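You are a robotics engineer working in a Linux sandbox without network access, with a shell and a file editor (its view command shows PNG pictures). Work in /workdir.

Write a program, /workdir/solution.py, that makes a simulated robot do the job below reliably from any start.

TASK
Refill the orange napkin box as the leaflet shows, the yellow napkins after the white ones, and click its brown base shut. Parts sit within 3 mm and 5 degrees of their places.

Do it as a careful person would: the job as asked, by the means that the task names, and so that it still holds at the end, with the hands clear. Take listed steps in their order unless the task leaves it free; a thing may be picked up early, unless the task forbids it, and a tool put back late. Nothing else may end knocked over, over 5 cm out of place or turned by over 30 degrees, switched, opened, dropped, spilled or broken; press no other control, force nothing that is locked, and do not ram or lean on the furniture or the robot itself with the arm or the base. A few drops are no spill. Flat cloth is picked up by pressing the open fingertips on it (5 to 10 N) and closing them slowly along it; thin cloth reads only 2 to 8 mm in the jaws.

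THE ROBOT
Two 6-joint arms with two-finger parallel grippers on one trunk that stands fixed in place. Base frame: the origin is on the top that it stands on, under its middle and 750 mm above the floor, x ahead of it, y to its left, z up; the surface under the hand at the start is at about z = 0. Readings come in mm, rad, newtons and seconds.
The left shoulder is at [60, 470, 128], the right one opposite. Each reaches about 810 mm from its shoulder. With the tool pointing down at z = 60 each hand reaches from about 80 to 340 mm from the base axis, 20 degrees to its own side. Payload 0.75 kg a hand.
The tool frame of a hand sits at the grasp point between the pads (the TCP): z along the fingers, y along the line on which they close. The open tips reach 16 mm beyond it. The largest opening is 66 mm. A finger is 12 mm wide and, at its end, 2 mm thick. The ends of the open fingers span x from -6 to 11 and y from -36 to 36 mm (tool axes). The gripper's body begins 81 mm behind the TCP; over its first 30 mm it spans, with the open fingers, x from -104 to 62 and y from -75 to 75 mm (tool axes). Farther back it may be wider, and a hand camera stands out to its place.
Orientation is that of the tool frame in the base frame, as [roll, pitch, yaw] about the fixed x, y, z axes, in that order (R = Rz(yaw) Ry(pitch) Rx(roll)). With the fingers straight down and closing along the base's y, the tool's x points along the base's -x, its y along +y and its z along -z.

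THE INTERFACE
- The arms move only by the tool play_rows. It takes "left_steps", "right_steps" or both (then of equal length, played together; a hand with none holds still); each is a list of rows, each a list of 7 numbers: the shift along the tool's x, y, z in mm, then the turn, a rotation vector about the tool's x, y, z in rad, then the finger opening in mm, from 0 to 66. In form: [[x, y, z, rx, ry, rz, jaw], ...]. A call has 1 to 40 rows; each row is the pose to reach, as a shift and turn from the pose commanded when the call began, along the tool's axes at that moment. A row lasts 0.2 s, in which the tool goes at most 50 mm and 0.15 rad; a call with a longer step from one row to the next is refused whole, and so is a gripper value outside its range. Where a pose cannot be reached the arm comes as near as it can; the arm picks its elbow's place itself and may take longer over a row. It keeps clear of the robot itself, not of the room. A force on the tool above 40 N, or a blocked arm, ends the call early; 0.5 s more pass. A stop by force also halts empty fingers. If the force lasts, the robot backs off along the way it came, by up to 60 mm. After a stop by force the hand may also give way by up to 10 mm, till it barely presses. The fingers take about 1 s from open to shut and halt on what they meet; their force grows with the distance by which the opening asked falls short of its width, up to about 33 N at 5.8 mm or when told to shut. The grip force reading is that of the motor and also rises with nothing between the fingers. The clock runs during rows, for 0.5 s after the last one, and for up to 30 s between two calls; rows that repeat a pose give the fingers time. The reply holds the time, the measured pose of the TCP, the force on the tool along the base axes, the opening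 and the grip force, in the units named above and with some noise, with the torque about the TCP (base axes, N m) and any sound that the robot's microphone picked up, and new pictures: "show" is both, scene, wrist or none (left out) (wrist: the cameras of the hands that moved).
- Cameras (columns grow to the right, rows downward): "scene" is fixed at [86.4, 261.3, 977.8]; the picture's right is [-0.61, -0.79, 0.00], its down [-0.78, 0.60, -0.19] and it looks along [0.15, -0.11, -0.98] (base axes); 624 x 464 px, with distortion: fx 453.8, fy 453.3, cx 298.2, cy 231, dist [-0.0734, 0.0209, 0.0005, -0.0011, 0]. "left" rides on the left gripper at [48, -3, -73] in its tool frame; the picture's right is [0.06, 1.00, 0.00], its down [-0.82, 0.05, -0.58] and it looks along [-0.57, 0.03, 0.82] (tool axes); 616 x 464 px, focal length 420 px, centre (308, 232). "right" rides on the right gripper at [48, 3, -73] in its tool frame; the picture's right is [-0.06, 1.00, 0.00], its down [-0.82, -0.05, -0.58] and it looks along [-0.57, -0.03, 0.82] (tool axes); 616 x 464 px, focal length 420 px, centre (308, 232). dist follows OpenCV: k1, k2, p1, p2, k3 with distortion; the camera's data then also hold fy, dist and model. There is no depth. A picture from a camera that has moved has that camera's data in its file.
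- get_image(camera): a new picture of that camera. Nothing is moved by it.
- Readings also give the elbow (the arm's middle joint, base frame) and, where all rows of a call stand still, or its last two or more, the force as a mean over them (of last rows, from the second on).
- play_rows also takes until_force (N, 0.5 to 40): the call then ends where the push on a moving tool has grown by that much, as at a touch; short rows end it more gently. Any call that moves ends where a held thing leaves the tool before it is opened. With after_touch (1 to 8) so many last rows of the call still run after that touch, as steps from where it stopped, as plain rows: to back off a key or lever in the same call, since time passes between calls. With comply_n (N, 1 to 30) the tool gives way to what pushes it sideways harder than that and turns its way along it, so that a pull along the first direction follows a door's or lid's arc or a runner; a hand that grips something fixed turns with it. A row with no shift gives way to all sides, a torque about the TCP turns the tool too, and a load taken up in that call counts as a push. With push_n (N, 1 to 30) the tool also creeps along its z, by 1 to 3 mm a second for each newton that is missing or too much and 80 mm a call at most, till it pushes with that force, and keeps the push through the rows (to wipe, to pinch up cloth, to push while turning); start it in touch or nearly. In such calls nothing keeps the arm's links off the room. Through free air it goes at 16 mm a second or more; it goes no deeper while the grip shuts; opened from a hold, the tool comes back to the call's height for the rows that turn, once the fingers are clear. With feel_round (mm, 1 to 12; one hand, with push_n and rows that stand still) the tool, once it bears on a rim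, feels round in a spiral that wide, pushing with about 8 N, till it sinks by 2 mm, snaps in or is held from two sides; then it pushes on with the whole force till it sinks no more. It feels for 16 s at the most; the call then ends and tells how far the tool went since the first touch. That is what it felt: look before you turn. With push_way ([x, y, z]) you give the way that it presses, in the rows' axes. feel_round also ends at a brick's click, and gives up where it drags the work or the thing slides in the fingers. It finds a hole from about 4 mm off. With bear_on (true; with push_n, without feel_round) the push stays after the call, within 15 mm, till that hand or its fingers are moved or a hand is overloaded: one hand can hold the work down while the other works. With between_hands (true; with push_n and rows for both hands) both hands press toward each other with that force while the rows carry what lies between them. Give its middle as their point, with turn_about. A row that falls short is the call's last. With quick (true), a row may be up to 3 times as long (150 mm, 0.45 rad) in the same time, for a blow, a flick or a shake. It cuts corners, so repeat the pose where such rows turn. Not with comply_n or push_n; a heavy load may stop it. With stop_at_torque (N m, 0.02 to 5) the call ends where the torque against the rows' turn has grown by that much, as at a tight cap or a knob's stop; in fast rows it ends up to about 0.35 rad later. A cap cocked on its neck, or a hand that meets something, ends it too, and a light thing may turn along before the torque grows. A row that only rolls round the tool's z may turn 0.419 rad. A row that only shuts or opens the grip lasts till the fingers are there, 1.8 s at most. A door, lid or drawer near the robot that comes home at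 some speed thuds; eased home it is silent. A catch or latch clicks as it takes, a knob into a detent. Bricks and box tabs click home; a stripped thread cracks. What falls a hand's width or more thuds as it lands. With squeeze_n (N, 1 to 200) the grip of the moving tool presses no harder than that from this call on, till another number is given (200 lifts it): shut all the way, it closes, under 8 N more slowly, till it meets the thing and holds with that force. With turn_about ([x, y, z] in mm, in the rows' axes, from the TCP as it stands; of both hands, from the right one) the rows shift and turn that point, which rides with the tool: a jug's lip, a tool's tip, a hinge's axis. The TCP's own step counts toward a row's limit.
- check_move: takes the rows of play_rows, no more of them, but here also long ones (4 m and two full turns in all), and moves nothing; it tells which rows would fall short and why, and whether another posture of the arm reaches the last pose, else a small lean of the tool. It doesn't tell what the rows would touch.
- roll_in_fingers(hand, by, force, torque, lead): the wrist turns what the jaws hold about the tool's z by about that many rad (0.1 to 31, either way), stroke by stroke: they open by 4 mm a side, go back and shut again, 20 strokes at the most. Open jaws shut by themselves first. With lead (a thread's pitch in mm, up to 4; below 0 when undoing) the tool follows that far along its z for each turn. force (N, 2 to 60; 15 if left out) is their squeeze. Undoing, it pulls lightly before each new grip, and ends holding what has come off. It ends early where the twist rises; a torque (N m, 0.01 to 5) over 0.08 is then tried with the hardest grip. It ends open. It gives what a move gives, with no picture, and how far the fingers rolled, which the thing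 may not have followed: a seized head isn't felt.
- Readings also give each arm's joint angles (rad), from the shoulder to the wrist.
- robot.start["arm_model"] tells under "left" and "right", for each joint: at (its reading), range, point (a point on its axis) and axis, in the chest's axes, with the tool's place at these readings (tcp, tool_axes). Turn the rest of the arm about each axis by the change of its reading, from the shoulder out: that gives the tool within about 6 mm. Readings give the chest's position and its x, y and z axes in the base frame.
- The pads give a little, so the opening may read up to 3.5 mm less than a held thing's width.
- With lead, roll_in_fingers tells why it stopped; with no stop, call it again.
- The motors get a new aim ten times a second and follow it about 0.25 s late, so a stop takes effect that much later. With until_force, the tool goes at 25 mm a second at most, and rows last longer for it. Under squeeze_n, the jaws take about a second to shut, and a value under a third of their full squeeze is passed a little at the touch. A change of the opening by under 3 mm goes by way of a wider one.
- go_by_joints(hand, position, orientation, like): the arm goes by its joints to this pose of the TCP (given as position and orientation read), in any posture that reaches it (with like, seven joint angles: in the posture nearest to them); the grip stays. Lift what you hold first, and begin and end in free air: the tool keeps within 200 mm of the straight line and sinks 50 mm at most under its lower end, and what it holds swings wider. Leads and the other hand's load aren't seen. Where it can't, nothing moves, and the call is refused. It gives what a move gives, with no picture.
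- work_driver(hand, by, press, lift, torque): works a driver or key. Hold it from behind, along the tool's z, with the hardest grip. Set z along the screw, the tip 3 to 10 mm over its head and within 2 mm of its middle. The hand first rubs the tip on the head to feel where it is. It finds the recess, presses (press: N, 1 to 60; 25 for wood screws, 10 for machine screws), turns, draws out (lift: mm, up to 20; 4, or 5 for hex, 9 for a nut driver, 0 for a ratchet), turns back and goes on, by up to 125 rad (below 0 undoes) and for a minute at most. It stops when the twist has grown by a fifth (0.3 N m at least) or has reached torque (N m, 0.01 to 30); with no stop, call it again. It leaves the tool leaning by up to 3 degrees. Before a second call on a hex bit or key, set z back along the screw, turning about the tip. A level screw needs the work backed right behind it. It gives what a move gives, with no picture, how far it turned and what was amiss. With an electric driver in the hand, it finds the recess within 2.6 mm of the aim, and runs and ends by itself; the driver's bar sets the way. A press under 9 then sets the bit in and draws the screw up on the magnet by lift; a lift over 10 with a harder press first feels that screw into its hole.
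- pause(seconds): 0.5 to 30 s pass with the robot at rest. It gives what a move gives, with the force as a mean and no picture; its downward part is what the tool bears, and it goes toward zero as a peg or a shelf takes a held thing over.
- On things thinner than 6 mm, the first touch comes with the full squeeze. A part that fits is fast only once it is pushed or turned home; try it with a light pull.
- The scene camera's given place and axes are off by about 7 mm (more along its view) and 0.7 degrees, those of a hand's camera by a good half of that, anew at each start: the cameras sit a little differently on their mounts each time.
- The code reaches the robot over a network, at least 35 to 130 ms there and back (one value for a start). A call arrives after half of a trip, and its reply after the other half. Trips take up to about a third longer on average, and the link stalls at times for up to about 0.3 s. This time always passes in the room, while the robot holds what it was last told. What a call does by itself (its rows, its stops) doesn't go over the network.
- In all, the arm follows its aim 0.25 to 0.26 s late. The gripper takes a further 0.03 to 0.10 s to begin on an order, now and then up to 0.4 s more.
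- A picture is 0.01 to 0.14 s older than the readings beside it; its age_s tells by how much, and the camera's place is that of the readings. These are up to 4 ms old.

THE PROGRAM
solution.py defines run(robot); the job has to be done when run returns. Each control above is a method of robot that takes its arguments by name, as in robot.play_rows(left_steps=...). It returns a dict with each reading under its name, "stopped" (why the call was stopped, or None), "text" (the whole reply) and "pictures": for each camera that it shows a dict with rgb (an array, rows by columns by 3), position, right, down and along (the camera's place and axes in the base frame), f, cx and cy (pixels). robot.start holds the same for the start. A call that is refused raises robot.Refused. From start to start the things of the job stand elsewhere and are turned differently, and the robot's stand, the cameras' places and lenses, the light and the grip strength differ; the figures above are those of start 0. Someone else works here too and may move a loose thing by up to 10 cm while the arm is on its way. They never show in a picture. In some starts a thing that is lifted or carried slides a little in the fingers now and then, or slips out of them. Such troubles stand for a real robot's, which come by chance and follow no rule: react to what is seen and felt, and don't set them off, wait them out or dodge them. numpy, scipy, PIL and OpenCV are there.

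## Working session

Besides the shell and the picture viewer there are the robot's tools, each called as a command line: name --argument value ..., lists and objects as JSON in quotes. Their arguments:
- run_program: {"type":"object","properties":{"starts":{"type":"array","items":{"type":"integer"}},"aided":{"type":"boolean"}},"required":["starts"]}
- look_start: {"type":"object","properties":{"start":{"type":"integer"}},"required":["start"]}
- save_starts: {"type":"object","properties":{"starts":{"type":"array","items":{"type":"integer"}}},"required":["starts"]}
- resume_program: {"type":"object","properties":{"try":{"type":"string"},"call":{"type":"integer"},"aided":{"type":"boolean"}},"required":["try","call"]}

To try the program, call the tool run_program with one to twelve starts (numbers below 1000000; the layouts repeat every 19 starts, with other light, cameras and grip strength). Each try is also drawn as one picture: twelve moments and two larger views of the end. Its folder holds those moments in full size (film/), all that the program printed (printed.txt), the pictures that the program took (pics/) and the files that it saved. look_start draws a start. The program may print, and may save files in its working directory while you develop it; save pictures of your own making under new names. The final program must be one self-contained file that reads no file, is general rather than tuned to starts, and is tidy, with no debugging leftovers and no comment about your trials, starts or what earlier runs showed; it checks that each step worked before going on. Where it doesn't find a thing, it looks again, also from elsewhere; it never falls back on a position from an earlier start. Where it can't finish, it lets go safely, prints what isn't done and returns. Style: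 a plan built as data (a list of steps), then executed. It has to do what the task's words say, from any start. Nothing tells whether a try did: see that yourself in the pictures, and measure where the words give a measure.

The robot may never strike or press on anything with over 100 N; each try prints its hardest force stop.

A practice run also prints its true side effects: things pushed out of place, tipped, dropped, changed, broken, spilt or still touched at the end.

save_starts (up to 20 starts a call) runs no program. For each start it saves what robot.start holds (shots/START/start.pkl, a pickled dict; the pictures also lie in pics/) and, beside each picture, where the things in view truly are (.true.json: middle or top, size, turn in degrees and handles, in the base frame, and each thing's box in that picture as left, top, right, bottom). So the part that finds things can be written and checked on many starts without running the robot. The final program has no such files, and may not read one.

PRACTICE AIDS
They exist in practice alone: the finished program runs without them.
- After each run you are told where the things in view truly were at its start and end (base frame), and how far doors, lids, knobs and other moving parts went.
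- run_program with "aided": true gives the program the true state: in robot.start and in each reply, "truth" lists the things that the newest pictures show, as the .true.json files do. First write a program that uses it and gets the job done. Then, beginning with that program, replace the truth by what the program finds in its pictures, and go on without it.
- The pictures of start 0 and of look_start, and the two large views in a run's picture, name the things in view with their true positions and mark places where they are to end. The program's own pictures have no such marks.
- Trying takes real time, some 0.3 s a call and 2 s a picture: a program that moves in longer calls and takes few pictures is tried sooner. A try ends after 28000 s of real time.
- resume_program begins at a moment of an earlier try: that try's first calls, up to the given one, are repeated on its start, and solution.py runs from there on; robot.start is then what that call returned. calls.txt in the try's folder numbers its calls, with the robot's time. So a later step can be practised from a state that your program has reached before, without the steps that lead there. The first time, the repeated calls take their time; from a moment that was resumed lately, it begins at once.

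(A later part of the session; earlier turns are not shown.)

```bash
cd /workdir && cat src/40_arm.py
```

```text
# ---------------------------------------------------------------- the arms

# Points on the outside of a hand, in the tool's frame: fingertips, rail, camera mounts and wrist.
HAND = np.array([[4, y, 16] for y in (-35, 35)]
                + [[x, y, z] for x in (-35, 0, 35) for y in (-75, 0, 75) for z in (-81, -111)]
                + [[x, y, z] for x in (-104, 62) for y in (-25, 25) for z in (-81, -135)]
                + [[x, y, z] for x in (-35, 35) for y in (-35, 35) for z in (-170, -225)], float)

TIPS = shift(4.3, 0, 16.4)      # the middle between the fingertips
FINGER_BLOCKS = [((-8, -20, -10), (16, 20, 18)), ((-22, -38, -81), (24, 38, -10)),
                 ((-104, -75, -140), (62, 75, -81))]

RUN_UP = np.array([8, 16, 16, 10, 10, 10]) / 1000           # turns after which the joints slide evenly
SOFTNESS = np.array([5, 3.5, 3.5, 15, 15, 15]) / 1000       # rad for each N m


class Chain:
    """An arm's six joints. `offsets` are the joints' reading errors, as far as they turn the tool."""

    def __init__(self, start, hand):
        model = start['arm_model'][hand]
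        chest = pose(np.transpose(start['chest axes']), start['chest position'])
        self.used = np.any(model['axis'], axis=1)
        self.zero = np.array(model['at'])[self.used]
        self.low, self.high = np.array(model['range'])[self.used].T
        self.axis = unit(np.array(model['axis'])[self.used] @ chest[:3, :3].T)
        self.point = place(chest, model['point'])[self.used]
        tip = chest @ pose(np.transpose(model['tool_axes']), model['tcp'])
        self.tip = pose(Rotation.from_matrix(tip[:3, :3]).as_matrix(), tip[:3, 3])
        self.offsets = np.zeros(6)

    def forward(self, q):
        """The tool's pose as it reads, and the joints' axes and places."""
        R, p, axis, point = np.eye(3), np.zeros(3), np.zeros((6, 3)), np.zeros((6, 3))
        for k, angle in enumerate(q - self.zero):
            axis[k], point[k] = R @ self.axis[k], R @ self.point[k] + p
            R = R @ turn(self.axis[k] * angle)
            p = point[k] - R @ self.point[k]
        return pose(R, p) @ self.tip, axis, point

    def tool(self, q, true=True):
        T, axis, point = self.forward(q)
        sweep = np.cross(axis, T[:3, 3] - point)
        if true:
            turned, axis, _ = self.forward(q + self.offsets)
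            T[:3, :3] = turned[:3, :3]
        return T, np.hstack([sweep, axis]).T

    def solve(self, T, q, true=True, limited=True):
        """Joint angles near q that give the pose, and by how many mm they miss it."""
        scale, slack = np.repeat([1.0, 200.0], 3), np.repeat([-.03, -.03 if limited else 9], 3)
        for _ in range(30):
            reached, J = self.tool(q, true)
            miss = gap(T, reached) * scale
            if np.linalg.norm(miss) < .05:
                break
            J = J * scale[:, None]
            step = np.linalg.solve(J.T @ J + 16 * np.eye(6), J.T @ miss)
            q = np.clip(q + step / max(1, np.abs(step).max() / .5), self.low - slack, self.high + slack)
        return q, np.linalg.norm(miss)

    def posture(self, T):
        """Joint angles for a pose. The wrist is always bent the same way, so it never passes its straight posture."""
        wrist = T[:3, 3] - 200 * T[:3, 2] - self.point[1]
        q = np.array([np.arctan2(wrist[1], wrist[0]) * np.sign(self.axis[0, 2]), 0, 1.5, 0, .8, 0])
        q[5] = turn_of(self.forward(q)[0][:3, :3].T @ T[:3, :3])[2] * np.sign(self.axis[5] @ self.tip[:3, 2])
        q = self.solve(T, q, limited=False)[0]
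        if q[4] < 0:
            q = q * [1, 1, 1, 1, -1, 1] + np.array([0, 0, 0, 1, 0, 1]) * np.pi
        return self.solve(T, np.clip((q + np.pi) % (2 * np.pi) - np.pi, self.low, self.high))[0]

    def levers(self, q):
        """The lever of the hand's weight about each joint, in units of 100 mm."""
        T, axis, point = self.forward(q)
        return np.cross(axis, place(T, (-10, 0, -100)) - point)[:, 2] / 100


class Drag:
    """How far each joint's command must lead it: sag under the hand's weight, and friction. Learnt on the way."""

    def __init__(self, chain):
        self.chain = chain
        self.terms = np.array([[0, 0, 3, 0], [8, 6.5, 5, 2.6], [-7, 0, 2, 1.2],
                               [0, 7, 1.5, 2], [0, 10, 3, 0], [0, 0, 2.5, 0]]) / 1000
        self.doubt = np.array([np.diag(np.square(np.array(d) / 1000)) for d in (
            [1, 0, 1, 0], [4, 1.5, 3, .7], [4, 1, 2, .5], [2, 3, 1, 1], [2, 3, 1, 1], [2, 0, 1, 0])])

    def factors(self, q, way):
        lever = self.chain.levers(q)
        return np.column_stack([np.ones(6), lever, way, way * np.abs(lever)])

    def lead(self, q, way=np.zeros(6)):
        return (self.terms * self.factors(q, way)).sum(1)

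    def learn(self, q, lead, way):
        for k in np.flatnonzero(way):
            P, H = self.doubt[k], self.factors(q, way)[k]
            P[0, 0] += 1e-6
            gain = P @ H / (H @ P @ H + 1.5e-6)
            self.terms[k] += gain * (lead[k] - H @ self.terms[k])
            P -= np.outer(gain, H @ P)


class Arm:
    """One arm with its hand and camera. It drives each joint past its friction to make it arrive."""

    def __init__(self, robot, hand):
        self.robot, self.hand, self.chain = robot, hand, Chain(robot.start, hand)
        self.jaw, self.heard = 66.0, ''
        self.offset_doubt = np.diag(np.square(np.array([1, 1, 1, 3, 2, 3]) * DEG))
        self.drag = Drag(self.chain)
        self.take(robot.start)
        self.command = self.reading
        self.fit_camera(robot.start['pictures'][hand])

    def take(self, reply):
        self.reply = reply
        self.heard += ' '.join(line for line in reply['text'].splitlines() if line.startswith('heard'))
        self.reading = pose(Rotation.from_euler('xyz', reply[self.hand + '_orientation']).as_matrix(),
                            reply[self.hand + '_position'])
        joints = np.array(reply[self.hand + '_joint angles'])[self.chain.used]
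        self.q = self.chain.solve(self.reading, joints, true=False)[0]
        self.width = reply[self.hand + '_grip_width']

    @property
    def tool(self):
        return self.chain.tool(self.q)[0]

    def body(self, q, load=()):
        """Points on the hand, on what it carries (tool frame) and along the forearm."""
        T, _, joints = self.chain.forward(q)
        return np.vstack([place(T, np.vstack([HAND, *load])), np.linspace(joints[2], joints[4], 6)])

    def fit_camera(self, picture):
        """Find where the camera sits on the hand from the outline of the open fingers."""
        view = View(picture)
        view.pose = inv(self.reading) @ view.pose
        fit = locate(view, finger_outlines(view.eye), [shift(z=z) for z in range(-6, 7, 3)], 36,
                     [5, 5, 5, .003, .003, .003], tries=5)
        dbg(self.hand, 'fingers', fit.share, d6(gap(fit.T, np.eye(4))))  #D
        view.pose = self.mount = inv(fit.T) @ view.pose if fit.share > .3 else view.pose
        self.grey, self.mask = view.grey, finger_mask(view)

    def view(self):
        view = View(self.robot.get_image(camera=self.hand)['pictures'][self.hand], self.grey)
        view.pose, view.mask = self.tool @ self.mount, self.mask
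        return view

    def learn_turn(self, seen, true, doubt):
        """A thing was seen at one pose and truly stands turned like the other: correct the joint offsets."""
        in_tool, J = inv(self.tool) @ seen, self.chain.tool(self.q)[1][3:]
        P = self.offset_doubt + np.eye(6) * (.2 * DEG) ** 2
        gain = P @ J.T @ np.linalg.inv(J @ P @ J.T + np.diag(np.square(doubt)))
        self.chain.offsets = self.chain.offsets + gain @ gap(true, seen)[3:]
        self.offset_doubt = P - gain @ J @ P
        return self.tool @ in_tool

    def play(self, poses, jaws):
        """Send commanded poses as rows."""
        for first in range(0, len(poses), 40):
            steps = [inv(self.command) @ T for T in poses[first:first + 40]]
            rows = [np.r_[S[:3, 3], turn_of(S[:3, :3]), jaw].tolist() for S, jaw in zip(steps, jaws[first:])]
            self.take(self.robot.play_rows(**{self.hand + '_steps': rows}))
            self.command, self.jaw = self.command @ steps[-1], rows[-1][6]
            self.check()

    def check(self):
        if self.reply['stopped']:
            self.command = self.reading
            self.drag.doubt[:, 0, 0] += 1e-4
            raise Trouble(f'the {self.hand} arm was stopped: {self.reply["stopped"]}')

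    def follow(self, path, jaw=None, pace=1.0, free=True):
        """Run along a list of joint angles, then leave the motors at the middle of their friction."""
        knots = np.array([self.q] + list(path))
        tips = [self.chain.forward(q)[0] for q in knots]
        spans = [gap(B, A) for A, B in zip(tips, tips[1:])]
        cost = np.cumsum([0] + [max(np.linalg.norm(d[:3]) / 26, np.linalg.norm(d[3:]) / .08,
                                    np.abs(dq).max() / .15, .8) for d, dq in zip(spans, np.diff(knots, axis=0))])
        rows = cost[-1] / pace
        ramp = min(3.0, max(rows, 1.0))
        times = np.linspace(0, 1, int(np.ceil(rows + ramp)) * 2 + 1)[1::2]
        speed = np.minimum(np.minimum(times, 1 - times) * len(times) / ramp, 1)
        joints = np.array([np.interp(np.cumsum(speed) / speed.sum() * cost[-1], cost, k) for k in knots.T]).T
        ways, way, turned, run = [], np.zeros(6), self.q, self.q
        for q in joints:
            moved = np.abs(q - turned) > .0008
            run = np.where(moved & (np.sign(q - turned) != way), turned, run)
            way, turned = np.where(moved, np.sign(q - turned), way), np.where(moved, q, turned)
            ways.append(way)
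        sent = [q + self.drag.lead(q, way) for q, way in zip(joints, ways[1:] + ways[-1:])]
        poses = []
        for q in sent + sent[-1:] * 2 + [joints[-1] + self.drag.lead(joints[-1])]:
            poses += between(poses[-1] if poses else self.command, self.chain.forward(q)[0], 48, .14)
        jaws = np.interp(range(1, len(poses) + 1), [0, len(sent)], [self.jaw, self.jaw if jaw is None else jaw])
        self.play(poses, jaws)
        if np.linalg.norm(gap(self.reading, tips[-1])[:3]) > 25:
            raise Trouble(f'the {self.hand} arm fell short')
        if free:
            self.drag.learn(self.q, sent[-1] - self.q, way * (np.abs(joints[-1] - run) > .7 * RUN_UP))

    def line(self, *targets):
        """Joint angles along straight lines through these poses."""
        path, q, at = [], self.q, self.tool
        for target in targets:
            for T in between(at, target, 15, .06):
                q, miss = self.chain.solve(T, q)
                if miss > 6:
                    raise Trouble(f'the {self.hand} arm cannot reach {T[:3, 3].round()}')
                path.append(q)
            at = target
        return path

    def move(self, *targets, **options):
        self.follow(self.line(*targets), **options)
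        dbg('  moved', self.hand, d6(gap(self.tool, targets[-1])))  #D

    def settle(self, T, within=np.inf, jaw=None):
        """Arrive at a pose in free air as exactly as the joints allow: each takes a short run-up from above."""
        for _ in range(3):
            path = self.line(T)
            down = np.linalg.lstsq(self.chain.tool(path[-1])[1], [0, 0, -1, 0, 0, 0], rcond=1e-5)[0]
            run_up = RUN_UP * np.where(down < -2e-4, -1, 1)
            self.follow(path[:-2] + [path[-1] - run_up, path[-1] - run_up, path[-1]], jaw)
            dbg('  settled', self.hand, d6(gap(self.tool, T)))  #D
            if np.linalg.norm(gap(self.tool, T)[:3]) < within:
                return

    def swing(self, q, splits=2):
        """Go to a posture by the joints, in free air."""
        sent, like = q + self.drag.lead(q, np.sign(q - self.q) * (np.abs(q - self.q) > .01)), np.zeros(7)
        T, like[self.chain.used] = self.chain.forward(sent)[0], sent
        try:
            self.take(self.robot.go_by_joints(
                hand=self.hand, position=T[:3, 3].tolist(), like=like.tolist(),
                orientation=Rotation.from_matrix(T[:3, :3]).as_euler('xyz').tolist()))
        except self.robot.Refused as refusal:
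            dbg('  refused', refusal)  #D
            if not splits:
                raise Trouble(f'the {self.hand} arm finds no way: {refusal}')
            self.swing((self.q + q) / 2, splits - 1)
            return self.swing(q, splits - 1)
        self.command = T
        dbg('  swing', self.hand, (self.q / DEG).round(), (self.q - q) * 1000, self.reply['time_s'])  #D
        self.check()

    def press(self, force):
        """Lean straight down on what the fingertips touch; the soft joints are wound up to give that force."""
        T, J = self.chain.tool(self.q)
        push = -force * Z
        torque = J.T @ np.r_[push, np.cross(T[:3, :3] @ TIPS[:3, 3], push)] / 1000
        target = self.chain.forward(self.q + self.drag.lead(self.q) + SOFTNESS * torque)[0]
        poses = between(self.command, target, 4, .02) + [target] * 2
        self.play(poses, [self.jaw] * len(poses))

    def grip(self, jaw):
        self.play([self.command] * 2, [jaw] * 2)


def between(A, B, step, angle):
    """Evenly spaced poses from A (left out) to B."""
    d = gap(B, A)
    count = int(max(np.linalg.norm(d[:3]) / step, np.linalg.norm(d[3:]) / angle)) + 1
    return [nudged(A, d * k / count) for k in range(1, count + 1)]
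```

```bash
cd /workdir && cat src/45_routes.py
```

```text
# ---------------------------------------------------------------- postures and routes

def looking(target, azimuth, elevation, distance):
    """The tool pose from which its camera sees the target from that direction and distance."""
    ahead, pitch = heading(azimuth), elevation + 35 * DEG
    sight = ahead * np.cos(elevation) - Z * np.sin(elevation)
    R = axes(ahead * np.cos(pitch) - Z * np.sin(pitch), -ahead * np.sin(pitch) - Z * np.cos(pitch))
    return pose(R, target - sight * (distance - 87))


class Room:
    """What stands about the arms. `board` is the refill board's frame: at its pedestal, x toward the rack."""

    def __init__(self, board):
        self.board = board

    def crowding(self, points, other):
        """By how many mm these points come too near the trunk, the leaflet, the rack or the other arm."""
        x, y, z = points.T
        off_rack = np.maximum(np.abs(place(inv(self.board), points) - RACK_MIDDLE) - RACK_HALF, 0)
        return max(0, 105 - np.hypot(x, y).min(), (x - self.board[0, 3] - 80 - .5 * z).max(),
                   25 - np.linalg.norm(off_rack[2:], axis=1).min(),
                   75 - np.linalg.norm(points[:, None] - other, axis=2).min(initial=np.inf))

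    def rate(self, arm, poses, other=np.zeros((0, 3))):
        """A cost for passing through the poses, low where the arm is at ease and has room; and its first posture."""
        cost = 0
        first = q = arm.chain.posture(poses[0])
        for T in poses:
            before, (q, miss) = q, arm.chain.solve(T, q)
            limit = np.minimum(q - arm.chain.low, arm.chain.high - q).min()
            cost = max(cost, miss + 12 * max(0, .5 - q[4]) + 8 * max(0, .4 - limit) + 2 * max(0, .9 - q[2])
                       + self.crowding(arm.body(q), other) / 6 + np.abs(q - before).max())
        return cost, first

    def go(self, arm, options, other, height=150):
        """Travel to the first pose of the easiest list of poses; earlier lists are preferred."""
        rated = [(*self.rate(arm, poses, other), poses[0]) for poses in options]
        cost, q, T = rated[np.argmin([cost + .2 * k + .3 * np.abs(q - arm.q).max()
                                      for k, (cost, q, _) in enumerate(rated)])]
        dbg('go', arm.hand, cost, (q / DEG).round())  #D
        if cost > 15:
            raise Trouble(f'the {arm.hand} arm cannot get there')
        self.travel(arm, T, q, other, height)

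    def travel(self, arm, T, q, other, height, load=()):
        """Go to pose T in a posture near q, with hand and load above that height on the way."""
        routes = []
        for extra in (0, 40, 90):
            first, last = (arm.chain.solve(shift(z=max(0, height + extra - arm.body(k, load)[:, 2].min()))
                                           @ arm.chain.tool(k)[0], k)[0] for k in (arm.q, arm.chain.solve(T, q)[0]))
            for lean in (0, .25, .5):
                via = (first + last) / 2 - lean * np.eye(6)[1]
                bodies = [arm.body(k, load) for k in np.vstack([np.linspace(first, via, 8), np.linspace(via, last, 8)])]
                cost = sum(max(0, height - 8 - b[:, 2].min()) + self.crowding(b, other) for b in bodies)
                routes.append((cost + extra / 5 + 30 * lean, first, [via, last] if lean else [last]))
        cost, first, stops = min(routes, key=lambda route: route[0])
        dbg('  route', cost, len(stops))  #D
        if np.abs(first - arm.q).max() > .01:
            arm.follow(np.linspace(arm.q, first, 4)[1:])
        for stop in stops:
            arm.swing(stop)
        arm.settle(T)
```

```bash
cd /workdir && cat src/50_job.py
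```

```text
# ---------------------------------------------------------------- the job

class Job:
    """What is known of the scene, and the skills that all the steps share."""

    def __init__(self, robot):
        self.robot = robot
        self.left, self.right = Arm(robot, 'left'), Arm(robot, 'right')
        self.room = self.box = None
        self.grip = None        # the left tool in the carried part's frame, as planned
        self.held = None        # the carried part in the left tool's frame, as seen
        self.way_back = None    # how to put the carried part down where it was
        self.setbacks = 0       # in the current step; each one changes the side from which the box is watched

    def others(self, arm):
        other = self.left if arm is self.right else self.right
        return other.body(other.q)

    def holding(self, part):
        return self.left.jaw == 0 and abs(self.left.width - part.width) < 4.5

    # ------------------------------------------------------------ looking

    def look_at(self, arm, target, elevation=55 * DEG):
        """Bring the open hand to where its camera has a point in view."""
        azimuth = np.arctan2(*(target - arm.chain.point[0])[1::-1])
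        self.room.go(arm, [[looking(target, azimuth + a * DEG, e, 300)]
                           for e in (elevation, elevation - 15 * DEG) for a in (0, 30, -30)], self.others(arm))
        if arm.jaw not in (0, 66):
            arm.grip(66)

    def park(self, arm):
        """Move a hand out of the other's way and out of the scene camera's view of the work."""
        side = np.sign(arm.chain.point[0, 1])
        self.room.go(arm, [[looking(np.array([380, 430 * side, 60]), 0, 55 * DEG, 330)]], self.others(arm))

    def from_above(self, shape, z, picture=None):
        """The pose of a level thing as the scene camera has it, roughly."""
        picture = picture or self.robot.get_image(camera='scene')['pictures']['scene']
        return levelled(hunt(View(picture), shape, np.array([280, 50, z]), (200, 360), [99, 99, 3, .01, .01, .2]).T)

    def sight(self, arm, shape, T, yaw_doubt=1.0):
        """Find a level thing near pose T with a hand's camera, and correct that arm's joint offsets by it."""
        view = arm.view()
        fit = locate(view, shape, around(T, (-15, 0, 15), (-8, 0, 8), (-4, 4)), 130, [40, 40, 25, .1, .1, .2])
        if fit.share < .7:
            fit = max(fit, hunt(view, shape, T[:3, 3], (110, 110), [60, 60, 15, .1, .1, .2]), key=lambda f: f.merit)
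        dbg('sight', arm.hand, fit.share, fit.count, d6(gap(fit.T, T)))  #D
        if fit.merit < .45:
            return None
        seen = squared_to(fit.T, yaw_of(T))
        if shape is LIFTER:
            return seen
        moved = np.linalg.norm(gap(seen, T)[:3]) > 45 or abs(gap(seen, T)[5]) > 10 * DEG
        return levelled(arm.learn_turn(seen, levelled(T), [.3 * DEG, .3 * DEG, 1.0 if moved else yaw_doubt]))

    def search(self, arm, shape, T, name, yaw_doubt=1.0):
        """Look for a thing where it should be, then where the scene camera suggests, then round about."""
        for aside in ((0, 0), None, (-70, 70), (70, 70), (70, -70), (-70, -70)):
            if aside is None:
                self.park(self.right)
                self.park(self.left)
            spot = self.from_above(shape, T[2, 3]) if aside is None else shift(*aside) @ T
            self.look_at(arm, spot[:3, 3] + 20 * Z)
            found = self.sight(arm, shape, spot, yaw_doubt if aside == (0, 0) else 1.0)
            if found is not None:
                return found
        raise Trouble(f'the {name} is not to be seen')

    def survey(self):
        picture = None if self.setbacks else self.robot.start['pictures']['scene']
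        box, base = self.from_above(BOX, 0, picture), squared_to(self.from_above(BASE, PEDESTAL, picture), np.pi / 2)
        self.room = Room(shift(z=-base[2, 3]) @ base)
        for arm in (self.left, self.right):
            arm.swing(arm.q)
        self.box = self.search(self.right, BOX, box, 'orange box', .8 * DEG)
        base = squared_to(self.search(self.left, BASE, base, 'brown base', .8 * DEG), np.pi / 2)
        self.room.board = shift(z=-PEDESTAL) @ base
        dbg('offsets', self.left.chain.offsets / DEG, self.right.chain.offsets / DEG)  #D

    def post(self, other):
        """Post the right camera across the box from the left hand, turned so that its fingers reach the box too."""
        turns = np.roll([0, 20, -20, 40, -40, 60, -60], -(self.setbacks % 3)) * DEG
        views = [looking(place(self.box, RIM * Z), yaw_of(self.box) + np.pi + a, e * DEG, 280)
                 for e in (48, 36) for a in turns]
        self.room.go(self.right, [[T] for T in views], other)
        if self.right.jaw < 66:
            self.right.grip(66)
        box = self.sight(self.right, BOX, self.box)
        if box is None or np.linalg.norm(gap(box, self.box)[:3] * [1, 1, 0]) > 35 or abs(gap(box, self.box)[5]) > .2:
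            raise Trouble('the box is no longer where it was')
        self.box = box

    def watch(self, part):
        """The carried part's pose in the box's frame, as the right camera sees the two."""
        view = self.right.view()
        guess = self.left.tool @ self.held
        hand = FINGER_BLOCKS, guess @ self.grip
        box = locate(view, BOX, around(self.box, yaws=(-3, 0, 3)), 50, [15, 15, .2, .003, .003, .1],
                     [(part.shape.solids, guess), hand], tries=2)
        hiding, doubt = [(BOX_WALLS, box.T), hand], [15, 15, 15, .1, .1, .1]
        fit = locate(view, part.shape, around(guess, (-12, 0, 12), (-4, 0, 4), (-2, 2)), 70, doubt, hiding)
        if fit.share < .5:
            slid = [hand[1] @ TIPS @ spin(Y, a * DEG) @ inv(TIPS) @ inv(self.grip) for a in range(-24, 25, 6)]
            fit = max(fit, locate(view, part.shape, [T for S in slid for T in around(S, (-12, 0, 12))], 70, doubt,
                                  hiding, tries=6), key=lambda f: f.merit)
        dbg('  watch', box.share, box.count, d6(gap(box.T, self.box)), '|', fit.share, fit.count, d6(gap(fit.T, guess)))  #D
        if box.share < .45 or fit.share < .4 or not self.holding(part):
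            raise Trouble(f'lost sight of the {part.name} or the box')
        self.box, self.held = box.T, inv(self.left.tool) @ fit.T
        return inv(self.box) @ fit.T

    def measure(self, part):
        """The pose, in the box's frame, of a part that lies in or on the box; None if it is not there."""
        view = self.right.view()
        home = shift(z=part.floor)
        loose = [15, 15, 15, .02, .02, .1]
        box = locate(view, BOX, around(self.box, (-8, 0, 8), (-3, 0, 3)), 50, loose,
                     [(part.shape.solids, self.box @ home)], tries=2).T
        fit = locate(view, part.shape, [box @ home], 12, part.play, [(BOX_WALLS, box)])
        if fit.share < .8:
            fit = max(fit, locate(view, part.shape, [box @ T for T in part.askew], 44, [9, 9, 9, .1, .1, .1],
                                  [(BOX_WALLS, box)]), key=lambda f: f.merit)
        box = refine(view, BOX, box, loose, [(part.shape.solids, fit.T)], reaches=(4, 3, 2, 2))
        dbg('MEASURE', box.share, fit.share, fit.count, d6(gap(inv(box.T) @ fit.T, home)), 'box moved', d6(gap(box.T, self.box)))  #D
        dbg_truth('wad', 'lifter', 'brown')  #D
        if box.share < .5:
            raise Trouble('the box is no longer where it was')
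        self.box = box.T
        return inv(box.T) @ fit.T if fit.share > .55 else None

    # ------------------------------------------------------------ carrying a part into the box

    def choose(self, part, grips, sources=()):
        """The easiest grip and side of the box. Gives the part's pose at the pick and the postures at both ends."""
        plans = []
        for grip, penalty in grips:
            picks = [(*self.room.rate(self.left, part.way_out(T @ grip)), T) for T in sources]
            for box in (T for T in quarters(self.box) if T[1, 0] < .4):
                cost, last = self.room.rate(self.left, [box @ T @ grip for T in part.way_in])
                plans += [(penalty + cost + more + .4 * np.abs(last - first).max(), grip, box, source, first, last)
                          for more, first, source in picks or [(0, self.left.q, None)]]
        cost, self.grip, self.box, source, first, last = min(plans, key=lambda plan: plan[0])
        dbg('choose', cost, (first / DEG).round(), (last / DEG).round(), 'side', yaw_of(self.box) / DEG)  #D
        if cost > 20:
            raise Trouble(f'the left arm cannot bring the {part.name} to the box')
        return source, first, last

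    def peek(self, part, source, q):
        """A close look at a part, with the hand turned as it will grip."""
        self.room.travel(self.left, part.way_out(source @ self.grip)[0], q, self.others(self.left), part.clear)
        return self.left.view()

    def pinch(self, part, approach, lift):
        """Shut the fingers on a part and lift it."""
        self.left.grip(0)
        dbg('width', self.left.width)  #D
        if not self.holding(part):
            self.left.grip(part.gape)
            self.left.move(approach)
            raise Trouble(f'the fingers missed the {part.name}')
        self.held, self.way_back = inv(self.grip), (part, self.left.q, self.left.tool, approach, lift)
        self.left.move(*lift)

    def tool_for(self, goal):
        """The left tool's pose that puts the carried part at that pose in the box's frame."""
        return self.box @ goal @ inv(self.held)

    def steer(self, part, goal, within):
        for _ in range(5):
            self.left.settle(self.tool_for(goal))
            miss = gap(self.watch(part), goal)
            dbg('steer miss', d6(miss))  #D
            if np.linalg.norm(miss * [.7, 1, .4, 40, 40, 40]) < within:
                return
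        if np.linalg.norm(miss[:2]) > 2.5 * within:
            raise Trouble(f'the {part.name} does not come to rest over the box')

    def lower(self, part, mouth, rest, within):
        """Lower the part into the box; where it arrives off its place, lift it and aim again."""
        self.steer(part, mouth, 1.8)
        for attempt in range(4):
            if attempt:
                self.left.move(self.tool_for(mouth))
                self.left.settle(self.tool_for(mouth), 2)
            self.left.move(self.tool_for(rest))
            miss = gap(self.watch(part), rest)
            dbg('rest miss', d6(miss))  #D
            if np.linalg.norm(miss[:3] / within) < 1 + .25 * attempt:
                return

    def load(self, part):
        """Bring a part to its place in the box, from wherever an earlier attempt has left it."""
        left = self.left
        if not self.holding(part) and part.touched:
            self.post(self.others(self.right))
            if self.measure(part) is not None:
                return part.straighten(self)
        if self.holding(part):
            source, first, last = self.choose(part, [(self.grip, 0)])
        else:
            if left.jaw < 66:
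                left.grip(66)
            source, first, last = self.choose(part, part.grips, part.find(self))
        self.post(np.vstack([left.body(last, place(inv(self.grip), part.corners)), left.body(first)]))
        if source is not None:
            part.touched = True
            part.pick(self, source, first)
        self.room.travel(left, self.tool_for(part.way_in[0]), last, self.others(left), part.clear,
                         place(self.held, part.corners))
        self.watch(part)
        part.insert(self)
        part.straighten(self)

    # ------------------------------------------------------------ the right hand's touches

    def touch(self, start, act):
        """Bring the shut right fingertips over a point of the box, do something there, and go back to watch."""
        right, post = self.right, self.right.tool
        if self.room.crowding(self.left.body(self.left.q), place(self.box, TOUCH_SPACE)):
            self.park(self.left)

        def tips(point):
            return pose(post[:3, :3], place(self.box, point)) @ inv(TIPS)
        above = tips(np.r_[start[:2], RIM + 60])
        right.move(above, jaw=5)
        right.settle(tips(start), 2)
        act(right, tips)
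        right.move(pose(post[:3, :3], np.r_[right.tool[:2, 3], above[2, 3]]), free=False)
        right.settle(post, jaw=66)

    def dab(self, at, by, depth):
        """Drag what lies at a point along by that much, under a light touch."""
        def act(right, tips):
            right.move(tips(at - depth * Z), free=False)
            dbg('  dab', by, right.reply['right_contact_force'])  #D
            right.move(tips(at + by - depth * Z), tips(at + by + 12 * Z), free=False, pace=.5)
        self.touch(at + 10 * Z, act)

    def shove(self, side, start, end):
        """Push the base inward from one side of the box, by its edge."""
        def act(right, tips):
            right.move(tips(side * start + (RIM + 1) * Z))
            right.move(tips(side * end + (RIM + 1) * Z), free=False, pace=.3)
            right.move(tips(side * (end + 8) + (RIM + 4) * Z), free=False)
        self.touch(side * start + (RIM + 24) * Z, act)

    def click(self, base):
        """Press the base's middle, harder each time, till it snaps."""
        def act(right, tips):
            right.move(tips((RIM + 1) * Z), free=False, pace=.5)
            for force in (16, 23, 30):
                right.press(force)
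                dbg('  press', force, right.reply['right_contact_force'], d6(gap(right.tool, tips((RIM + 3.5) * Z))))  #D
                if 'snap' in right.heard and force > 20:
                    break
        if self.setbacks:
            self.post(self.others(self.right))
            base.straighten(self)
        self.touch((RIM + 16) * Z, act)
        seen = self.measure(base)
        if seen is None or not base.home(seen) or ('snap' not in self.right.heard and seen[2, 3] > RIM + .5):
            raise Trouble('the base did not snap in')

    # ------------------------------------------------------------ setbacks, and the end

    def rise(self):
        """Lift both hands out of the work; an empty one first draws back along its fingers."""
        for arm in (self.right, self.left):
            arm.swing(arm.q)
            T = arm.tool
            if T[2, 3] < 150:
                T = T @ shift(z=-25) if arm is self.left and arm.jaw else T
                arm.move(T, shift(z=min(80, 165 - T[2, 3])) @ T, free=False)

    def recover(self):
        self.rise()
        if self.box is not None:
            self.park(self.left)
            self.box = squared_to(self.search(self.right, BOX, levelled(self.box), 'orange box'), yaw_of(self.box))

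    def let_go(self):
        """Put a part that is still in the hand back where it came from."""
        self.rise()
        if self.way_back and self.holding(self.way_back[0]):
            part, q, grasp, approach, lift = self.way_back
            self.room.travel(self.left, lift[-1], q, self.others(self.left), part.clear, place(self.held, part.corners))
            self.left.move(*lift[-2::-1], grasp, free=False)
            self.left.grip(part.gape)
            self.left.move(approach)
            self.rise()

    def withdraw(self):
        self.park(self.left)
        self.park(self.right)


TOUCH_SPACE = np.array([[x, y, z] for x in (-190, -90, 0) for y in (-110, 0, 110) for z in (100, 200, 300)])
```

```bash
cd /workdir && cat src/60_parts.py src/70_plan.py
```

```text
# ---------------------------------------------------------------- the parts

def pinches(at, leans, penalty):
    """Grips from the side on a flat part's edge: the tool in the part's frame, and how much worse each is."""
    return [(shift(*at) @ spin(Z, lean * DEG) @ pose(axes(X, side * Y)) @ inv(TIPS), penalty * abs(lean) / 20)
            for lean in leans for side in (1, -1)]


class Part:
    """A square part whose underside is to lie at height `floor` in the box.

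    `way_in` are its poses in the box's frame from hovering to letting go, `way_out` gives the tool's poses
    from the close look to the grasp. `width` is the jaws' reading on it, `gape` their opening beside it,
    and `clear` the height at which it travels.
    """
    play = [5, 5, .3, .01, .01, .1]     # how far it may be off when it lies flat

    def __init__(self, name, shape, floor, half, thick):
        self.name, self.shape, self.floor, self.thick, self.touched = name, shape, floor, thick, False
        self.corners = [[x, y, z] for x in (-half, half) for y in (-half, half) for z in (0, thick)]
        self.askew = [shift(z=RIM)] + [T @ shift(INSIDE - 6, 0, floor) @ spin(Y, a * DEG) @ shift(x=-half)
                                       for T in quarters(np.eye(4)) for a in (8, 16, 24, 32)]

    def straighten(self, job):
        """Dab the part till it lies flat in the middle of the box."""
        for attempt in range(6):
            seen = job.measure(self)
            if seen is None:
                raise Trouble(f'the {self.name} is not in the box')
            off = seen[:3, 3] * [1, 1, 0]
            flat = tilt_of(seen) < 3 * DEG and abs(seen[2, 3] - self.floor) < 3
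            if flat and np.linalg.norm(off) < 2.1 + .15 * attempt:
                return
            if attempt < 5:
                by = -off * .85 if flat else unit(seen[:3, 2] * [1, 1, 0]) * 5 if tilt_of(seen) > 3 * DEG else -off
                job.dab(place(seen, self.thick * Z), by, 3.5 + attempt)
        raise Trouble(f'the {self.name} does not lie flat in the middle of the box')


class Wad(Part):
    """Pinched by its top edge in the rack, set down aslant at the box's far wall and let fall flat."""
    width, gape, clear = 12.7, 36, 130
    grips = pinches((15 - WAD_HALF, 0, WAD_THICK / 2), (0, 20, -20), .6)

    def __init__(self, tone, layer):
        super().__init__(tone + ' wad', WADS[tone], FLOOR + layer * WAD_THICK, WAD_HALF, WAD_THICK)
        slope, from_wall = ((40, 16), (31, 10), (23, 6.5))[layer]
        self.rest = shift(INSIDE - from_wall, 0, self.floor + 1.5) @ spin(Y, slope * DEG) @ shift(x=-WAD_HALF)
        self.way_in = [shift(z=RIM + 25 - self.floor) @ self.rest, self.rest]

    def way_out(self, grasp):
        return [grasp @ shift(55, 0, -108), grasp]

    def find(self, job):
        board = job.room.board
        for aside in (0, -60, 60):
            job.look_at(job.left, place(board, RACK_MIDDLE + [aside, 0, 60]), 65 * DEG)
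            slots = [board @ shift(RACK_MIDDLE[0] + x) @ STANDING for x in range(-96, 97, 12)]
            fit = locate(job.left.view(), self.shape, slots, 40, [20, 20, 6, .02, .02, .1], tries=6)
            dbg('rack', fit.share, fit.count, place(inv(board), place(fit.T, Z * 7)))  #D
            if fit.share > .35:
                slot = level(*place(fit.T, WAD_THICK / 2 * Z)[:2], 0, yaw_of(board))
                return [T @ STANDING for T in quarters(slot)[::2]]
        raise Trouble(f'no {self.name} stands in the rack')

    def pick(self, job, source, q):
        fit = locate(job.peek(self, source, q), self.shape, around(source, (-8, 0, 8), (-4, 0, 4)), 45,
                     [15, 15, 6, .01, .01, .1])
        dbg('wad', fit.share, fit.count, d6(gap(fit.T, source)))  #D
        if fit.share < .35:
            raise Trouble(f'the {self.name} is no longer where it was')
        grasp = fit.T @ job.grip
        job.left.settle(shift(z=27) @ grasp, 3, jaw=self.gape)
        job.left.move(grasp)
        job.pinch(self, shift(z=27) @ grasp, [shift(z=120) @ grasp])

    def insert(self, job):
        job.lower(self, shift(z=RIM + 3 - self.floor) @ self.rest, self.rest, [2.5, 1, 3.5])
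        left, back = job.left, -(job.box @ self.rest)[:3, 0]
        left.grip(30)
        left.move(shift(*back * 25) @ left.tool, pace=.5, free=False)
        left.move(shift(*back * 40 + Z * 40) @ left.tool)


class Lifter(Part):
    """Pinched by its ring and set down level."""
    width, gape, clear = 44, 64, 85
    grips = [(shift(z=6.5) @ spin(Z, yaw * DEG) @ spin(Y, -lean * DEG) @ pose(axes(-Z, -X)) @ inv(TIPS),
              abs(yaw) / 50 + abs(lean - 25) / 12) for lean in (25, 12, 38, 50) for yaw in (0, 22, -22)]

    def __init__(self):
        super().__init__('lifter plate', LIFTER, FLOOR + 3 * WAD_THICK, 52, 2)
        self.way_in = [shift(z=RIM + 25), shift(z=self.floor)]

    def way_out(self, grasp):
        return [grasp @ shift(24, 0, -64), grasp]

    def find(self, job):
        return quarters(job.search(job.left, LIFTER, job.room.board @ shift(135, 0, BOARD), self.name))

    def pick(self, job, source, q):
        fit = locate(job.peek(self, source, q), LIFTER, around(source, (-5, 0, 5), (-3, 0, 3)), 50,
                     [15, 15, 6, .05, .05, .1])
        dbg('lifter', fit.share, fit.count, d6(gap(fit.T, source)))  #D
        if fit.share < .4:
            raise Trouble(f'the {self.name} is no longer where it was')
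        grasp, board = fit.T @ job.grip, job.room.board
        job.left.settle(shift(z=22) @ grasp, 2.5)
        job.left.move(grasp)
        away = board[:3, 0] * max(0, 145 - place(inv(board), fit.T[:3, 3])[0])      # from under the base
        job.pinch(self, shift(z=22) @ grasp, [shift(*step) @ grasp for step in (8 * Z, away + 8 * Z, away + 70 * Z)])

    def insert(self, job):
        job.lower(self, shift(z=RIM + 4), self.way_in[1], [1.6, 1.6, 4])
        left = job.left
        left.grip(self.gape)
        left.move(shift(z=50) @ left.tool)
        left.move(shift(*job.box[:3, 0] * -80 + 20 * Z) @ left.tool)


class Base(Part):
    """Pinched by an edge, hooked into the box's far corner aslant, let down on the rim and shoved home."""
    width, gape, clear = 11, 66, 90
    slope, depth = 20 * DEG, 13
    grips = pinches((depth - FLANGE, 0, -2.2), (0, 20, -20), 1)
    play = [5, 5, 5, .1, .1, .1]

    def __init__(self):
        super().__init__('brown base', BASE, RIM, FLANGE, 3.5)
        self.way_in = [self.hooked(-4, -3, 30, 4), self.hooked(0, 0, -4, 0), self.hooked(-45, 0, -21, 0)]
        self.corners = [[x, y, -SKIRT_DEPTH] for x, y, _ in self.corners]
        self.askew = [shift(z=RIM + 8)] + [T @ shift(z=RIM + 4.5) @ spin(Y, a * DEG)
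                                           for T in quarters(np.eye(4)) for a in (4.5, 9)]

    def hooked(self, x, y, z, roll):
        """The base aslant, with its skirt's far left corner that far from the box's inner corner at the rim."""
        return (shift(INSIDE + x, INSIDE + y, RIM + z) @ spin(X, -roll * DEG) @ spin(Y, self.slope)
                @ shift(-SKIRT, -SKIRT, SKIRT_DEPTH))

    def tipped(self, T):
        """From its pose on the pedestal, the base's pose once the lower finger has tipped it up."""
        return (T @ shift(self.depth - 2 - FLANGE, 0, -SKIRT_DEPTH - 5) @ spin(Y, self.slope)
                @ shift(FLANGE - self.depth, 0, 35.2))

    def way_out(self, grasp):
        return [shift(z=45) @ grasp @ shift(55, 0, -50), grasp]

    def find(self, job):
        return [self.tipped(T) for T in quarters(job.search(job.left, BASE, job.room.board @ shift(z=PEDESTAL), self.name))]

    def pick(self, job, source, q):
        left, lying = job.left, source @ inv(self.tipped(np.eye(4)))
        fit = locate(job.peek(self, source, q), BASE, around(lying, (-8, 0, 8), (-4, 0, 4), (-2, 2)), 70,
                     [20, 20, 10, .05, .05, .1])
        dbg('base', fit.share, fit.count, d6(gap(fit.T, lying)))  #D
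        if fit.share < .45:
            raise Trouble(f'the {self.name} is no longer where it was')
        lying = levelled(left.learn_turn(fit.T, lying, [.3 * DEG, .3 * DEG, 1]))
        grasp = self.tipped(lying) @ job.grip
        approach = shift(*lying[:3, 0] * -28) @ grasp
        left.settle(approach, 2.5)
        left.move(grasp)
        job.pinch(self, approach, [shift(z=70) @ grasp])

    def insert(self, job):
        left = job.left
        job.steer(self, self.hooked(-5, -3, 8, 4), 1.8)
        for goal in ((-5, -3, -4, 4), (-5, 1.5, -4, 4), (-5, 0, -4, 0), (-.5, 0, -4, 0)):
            left.move(job.tool_for(self.hooked(*goal)), free=False)
            miss = gap(job.watch(self), self.hooked(*goal))
            dbg('hook', d6(miss))  #D
        # The skirt catches on the lower finger: draw both back till the finger can sink beside the box.
        left.grip(56)
        T, back = left.tool, -job.box[:3, 0]
        left.move(shift(*back * 19) @ T, pace=.4, free=False)
        left.move(shift(*back * 19 - 17 * Z) @ T, pace=.4, jaw=62, free=False)
        left.move(shift(*back * 45 - 17 * Z) @ T, pace=.4, free=False)
        left.move(shift(*back * 60 + 60 * Z) @ T)

    def home(self, seen):
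        return np.abs(seen[:2, 3]).max() < 2 and seen[2, 3] < RIM + 3 and tilt_of(seen) < 2 * DEG

    def straighten(self, job):
        """Shove the base from the side where it overhangs till its skirt drops into the box."""
        for attempt in range(6):
            seen = job.measure(self)
            if seen is None:
                raise Trouble(f'the {self.name} is not on the box')
            if self.home(seen):
                return
            high = seen[:3, 3] - 40 * seen[:3, 2]
            side = max((X, -X, Y, -Y), key=lambda side: side @ high)
            if attempt < 5:
                job.shove(side, FLANGE + 14 + max(0, side @ seen[:3, 3]), FLANGE + 5.5 - attempt)
        raise Trouble(f'the {self.name} does not drop into the box')


# ---------------------------------------------------------------- the plan

def make_plan():
    """The steps in the leaflet's order: what each is to achieve, the skill that does it, and on which part."""
    base = Base()
    return [
        ('find the orange box and the refill board', Job.survey),
        ('lay the first white wad in the box', Job.load, Wad('white', 0)),
        ('lay the second white wad in the box', Job.load, Wad('white', 1)),
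        ('lay the yellow wad in the box', Job.load, Wad('yellow', 2)),
        ('lay the lifter plate on the wads', Job.load, Lifter()),
        ('set the brown base on the box', Job.load, base),
        ('click the base shut', Job.click, base),
        ('move the hands clear', Job.withdraw),
    ]


def attempt(job, goal, skill, *parts):
    """Carry out one step, starting afresh from what is seen after each setback."""
    for job.setbacks in range(ATTEMPTS):
        try:
            if job.setbacks:
                job.recover()
            dbg('STEP', goal)  #D
            skill(job, *parts)
            return True
        except (Trouble, job.robot.Refused) as trouble:
            dbg('TROUBLE', trouble)  #D
            print(f'{goal}: {trouble}')
    return False


def run(robot):
    job, plan = Job(robot), make_plan()
    for done, step in enumerate(plan):
        if not attempt(job, *step):
            try:
                job.let_go()
            except (Trouble, robot.Refused) as trouble:
                print(f'could not clear the hands: {trouble}')
            print('Not done:', '; '.join(step[0] for step in plan[done:]))
            return
    print('The box is refilled and its base is shut.')


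ATTEMPTS = 3
```

```bash
cd /workdir && cat dev/dbg.py dev/build.py dev/rec.py dev/lib.py dev/fs.py dev/sum.sh; cat dev/state.py dev/fake.py
```

```text
import pickle as _pk, os as _os
from PIL import Image as _Im
np.set_printoptions(precision=1, suppress=True, linewidth=200)
_DBG = {'n': 0, 'log': [], 'on': True, 'last': None, 'truth': {}, 'out': []}
def dbg_draw(view, fits, scale=2):
    im = cv2.resize(view.raw, None, fx=scale, fy=scale, interpolation=cv2.INTER_CUBIC).copy()
    for f in fits:
        if hasattr(f, 'dots'):
            for u, c in zip(*f.dots):
                cv2.circle(im, tuple(((u + .5) * scale - .5).round().astype(int).tolist()), 1, (0, 255, 0) if c > .3 else (255, 0, 255), -1)
    return im
def dbg_fit(view, shape, fit):
    if not _DBG['on']: return
    view.fits = getattr(view, 'fits', []) + [fit]
    if not hasattr(view, 'name'):
        _DBG['n'] += 1; view.name = 'fit_%03d_c%03d.jpg' % (_DBG['n'], len(_DBG['log']))
    _Im.fromarray(dbg_draw(view, view.fits)).save(view.name, quality=88)
def dbg(*a):
    _DBG['out'].append(' '.join(['[%d]' % len(_DBG['log'])] + [str(np.round(x, 2) if isinstance(x, (float, np.floating)) else x) for x in a]))
def d6(d): return '%s %s' % (np.round(d[:3], 1), np.round(d[3:] / DEG, 1))
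def dbg_truth(*names):
    T = _DBG['last'] or []
    box = [t for t in T if t['name'] == 'orange napkin box'] or _DBG.get('box')
    if not box: return
    _DBG['box'] = box; b = box[0]
    for t in T:
        if any(n in t['name'] for n in names) and 'centre' in t:
            d = np.subtract(t['centre'], b['centre'])
            if np.hypot(*d[:2]) < 150: dbg('   truth', t['name'], 'rel', d + [0, 0, 30], 'yaw', (t['yaw'] - b['yaw'] + 45) % 90 - 45, 'tilt', t['tilt'], 'box', b['centre'], b['yaw'])
class Spy:
    def __init__(s, robot):
        s._r = robot; s.start = robot.start; s.Refused = robot.Refused; _DBG['last'] = robot.start.get('truth')
    def __getattr__(s, name):
        f = getattr(s._r, name)
        def g(**k):
            r = f(**k); _DBG['log'].append((name, k, r))
            if r.get('truth'): _DBG['last'] = r['truth']
            extra = [l for l in r['text'].split('\n') if not l.startswith(('left_', 'right_', 'chest', 'time_s', 'left joints', 'right joints', 'stops so far', 'taken', 'truth', 'pictures'))]
            if extra and name != 'check_move': dbg('   TEXT', extra)
            return r
        return g
    def dump(s): open('dbg.txt', 'w').write('\n'.join(_DBG['out']) + '\n'); _pk.dump((s.start, _DBG['log']), open('log.pkl', 'wb'))
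import sys,glob,re
def build(final=False,extra=None):
    parts=[open(f).read() for f in sorted(glob.glob('/workdir/src/*.py'))]
    s=''.join(parts)
    if final: return ''.join(l for l in s.splitlines(True) if not l.rstrip().endswith('#D'))
    s=parts[0]+open('/workdir/dev/dbg.py').read()+''.join(parts[1:])
    if extra: s+='\n'+open(extra).read()
    s+='''
_run=run
def run(robot):
    spy=Spy(robot)
    try: _run(spy)
    except Exception as e:
        import traceback; print('CRASH', repr(e), [(f.name, f.lineno) for f in traceback.extract_tb(e.__traceback__)][1:])
    finally: spy.dump()
''' if 'def run(' in s else ''
    return s
if __name__=='__main__':
    a=sys.argv[1:] 
    open('/workdir/solution.py','w').write(build(a==['final'],a[0] if a and a[0]!='final' else None))
# rec.py RUNDIR... : replay runs, record each watch/measure/sight with its picture and truth -> rec.pkl in the run's folder
import sys,glob,pickle,os,copy
for d in [d for p in sys.argv[1:] for d in sorted(glob.glob('/workdir/runs/'+p+'*'))]:
    if os.path.exists(d+'/rec.pkl'): continue
    start,log=pickle.load(open(d+'/log.pkl','rb'))
    class Stop(BaseException): pass
    class Replay:
        class Refused(Exception): pass
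        def __init__(s): s.start=start; s.i=0
        def __getattr__(s,name):
            def g(**k):
                if s.i>=len(log): raise Stop
                if log[s.i][0]!=name: raise s.Refused('replayed')
                s.i+=1; return log[s.i-1][2]
            return g
    g={'__name__':'sol'}; exec(compile(open(d+'/solution.py').read(),'sol','exec'),g); g['_DBG']['on']=False
    R=Replay(); out=[]
    def wrap(name):
        f=getattr(g['Job'],name)
        def w(job,part):
            r=log[R.i][2]
            rec=dict(kind=name,call=R.i+1,part=part.name,floor=part.floor,pic=r['pictures']['right'],truth=r.get('truth'),cam=job.right.tool@job.right.mount,grey=job.right.grey,mask=job.right.mask,box=job.box,grip=job.grip,held=job.held,tool=job.left.tool,width=job.left.width,got=None)
            out.append(rec); rec['got']=f(job,part); rec['box2']=job.box; return rec['got']
        setattr(g['Job'],name,w)
    wrap('watch'); wrap('measure')
    try: g['_run'](R)
    except Stop: pass
    pickle.dump(out,open(d+'/rec.pkl','wb')); print(d,len(out))
import sys; sys.path.insert(0,'/workdir/dev')
from build import build
exec(compile(build(),'sol','exec')); _DBG['on']=False
import pickle,json,glob
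from PIL import Image
def rect(v,T,z,x0,x1,y0,y1,k=10,plane='xy'):
    a,b=np.meshgrid(np.arange(x0,x1,1/k),np.arange(y1,y0,-1/k))
    P=np.stack([a,b,a*0+z],-1) if plane=='xy' else np.stack([a*0+z,a,b],-1) if plane=='yz' else np.stack([a,a*0+z,b],-1)
    uv=v.project(place(T,P)).astype(np.float32)
    im=cv2.remap(v.raw,uv[...,0],uv[...,1],cv2.INTER_CUBIC); im=(255*np.clip(im/np.percentile(im,99),0,1)**.8).astype(np.uint8)
    for x in range(int(np.ceil(x0/5))*5,int(x1),5):
        for y in range(int(np.ceil(y0/5))*5,int(y1),5): cv2.circle(im,(int((x-x0)*k),int((y1-y)*k)),1,(0,255,255),-1)
    for x in range(int(np.ceil(x0/10))*10,int(x1),10): cv2.putText(im,str(x),(int((x-x0)*k),12),0,.4,(0,255,0))
    for y in range(int(np.ceil(y0/10))*10,int(y1),10): cv2.putText(im,str(y),(0,int((y1-y)*k)),0,.4,(0,255,0))
    return im
def tpose(t,z): return level(*t['centre'][:2],z,t['yaw']*DEG)
def grid(ims,cols,out='v/a.png',size=None):
    h=max(i.shape[0] for i in ims); w=max(i.shape[1] for i in ims); G=np.zeros((h*((len(ims)+cols-1)//cols),w*cols,3),np.uint8)
    for k,i in enumerate(ims): G[k//cols*h:k//cols*h+i.shape[0],k%cols*w:k%cols*w+i.shape[1]]=i
    im=Image.fromarray(G)
    if size: im.thumbnail((size,size),Image.LANCZOS)
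    im.save(out)
import sys,glob
from PIL import Image,ImageDraw
# fs.py run cols scale n1 n2 ... : sheet of fit pictures (rotated), n = fit number; 'pNNN_cam' = raw picture
run,cols,scale=sys.argv[1],int(sys.argv[2]),float(sys.argv[3]); d=glob.glob('/workdir/runs/'+run+'*')[0]
fs=[]
crop=None
for n in sys.argv[4:]:
    if n.startswith('crop='): crop=[float(x) for x in n[5:].split(',')]; continue
    fs+=sorted(glob.glob(d+'/pics/'+n[1:]+'*.png')) if n[0]=='p' else sorted(glob.glob(d+'/fit_*_c%03d.jpg'%int(n[1:]))) if n[0]=='c' else glob.glob(d+'/fit_%03d_*.jpg'%int(n))
ims=[]
for f in fs:
    a=Image.open(f).convert('RGB')
    if a.size[0] in(616,1232): a=a.rotate(180)
    if crop and 'scene' not in f: a=a.crop([int(c*s) for c,s in zip(crop,a.size*2)]); w,h=616*(crop[2]-crop[0]),464*(crop[3]-crop[1])
    else: w,h=616,464
    a=a.resize((int(w*scale),int(h*scale)),Image.LANCZOS); ImageDraw.Draw(a).text((3,3),f.split('/')[-1],fill=(0,255,0)); ims.append(a)
w,h=ims[0].size
im=Image.new('RGB',(w*min(cols,len(ims)),h*((len(ims)+cols-1)//cols)))
for i,a in enumerate(ims): im.paste(a.resize((w,h)),(w*(i%cols),h*(i//cols)))
im.save('/workdir/v/a.png')
#!/bin/bash
# sum.sh RUN [pattern]: compact log
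grep -E "${2:-STEP|TROUBLE|MEASURE|TEXT|width|choose|rest miss|press|sight}" /workdir/runs/$1*/dbg.txt | sed -e 's/\[ */[/g' -e 's/  */ /g' -e 's/box moved.*//' | cut -c1-${3:-170}
# state.py RUN CALL extra.py : replay a run offline up to that call, embed the job's state and build with extra.py
import sys,glob,pickle,zlib,base64,os,types
sys.path.insert(0,'/workdir/dev')
from build import build
run,N,extra=sys.argv[1],int(sys.argv[2]),sys.argv[3]
d=glob.glob('/workdir/runs/'+run+'*')[0]; f=f'{d}/state_{N}.pkl'
if not os.path.exists(f):
    start,log=pickle.load(open(d+'/log.pkl','rb'))
    class Stop(BaseException): pass
    class Replay:
        class Refused(Exception): pass
        def __init__(s): s.start=start; s.i=0
        def __getattr__(s,name):
            def g(**k):
                if s.i>=N: raise Stop
                if log[s.i][0]!=name: raise s.Refused('replayed')
                s.i+=1; return log[s.i-1][2]
            return g
    g={'__name__':'sol'}; exec(compile(open(d+'/solution.py').read(),'sol','exec'),g); g['_DBG']['on']=False
    try: g['_run'](Replay())
    except Stop:
        tb=sys.exc_info()[2]; job=None
        while tb:
            job=job or tb.tb_frame.f_locals.get('job'); tb=tb.tb_next
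    memo={}
    def flat(o):
        if type(o).__name__ in g and hasattr(o,'__dict__'):
            if id(o) not in memo:
                memo[id(o)]={'__cls':type(o).__name__}
                memo[id(o)].update({k:flat(v) for k,v in o.__dict__.items() if k not in('robot','reply')})
            return memo[id(o)]
        return o
    pickle.dump(flat(job),open(f,'wb'))
blob=base64.b64encode(zlib.compress(open(f,'rb').read())).decode()
open('/tmp/extra.py','w').write(f'''
def restore(robot):
    import zlib, base64
    memo = {{}}
    def make(d):
        if isinstance(d, dict) and '__cls' in d:
            if id(d) not in memo:
                o = memo[id(d)] = object.__new__(globals()[d['__cls']])
                o.__dict__.update({{k: make(v) for k, v in d.items() if k != '__cls'}}); o.robot = robot; o.reply = robot.start
            return memo[id(d)]
        return d
    return make(_pk.loads(zlib.decompress(base64.b64decode({blob!r}))))
'''+open(extra).read())
open('/workdir/solution.py','w').write(build(False,'/tmp/extra.py'))
exec(open('dev/lib.py').read())
import types
st=pickle.load(open('shots/0/start.pkl','rb'))
r=types.SimpleNamespace(start=st)
j=Job(r)
b=level(326,152,38,89*DEG)
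wad = level(*place(b, X * 284)[:2], 61, yaw_of(b) + np.pi / 2) @ spin(X, np.pi / 2) @ spin(Z, -np.pi / 2) @ shift(z=-7)
print(wad.round(2))
```

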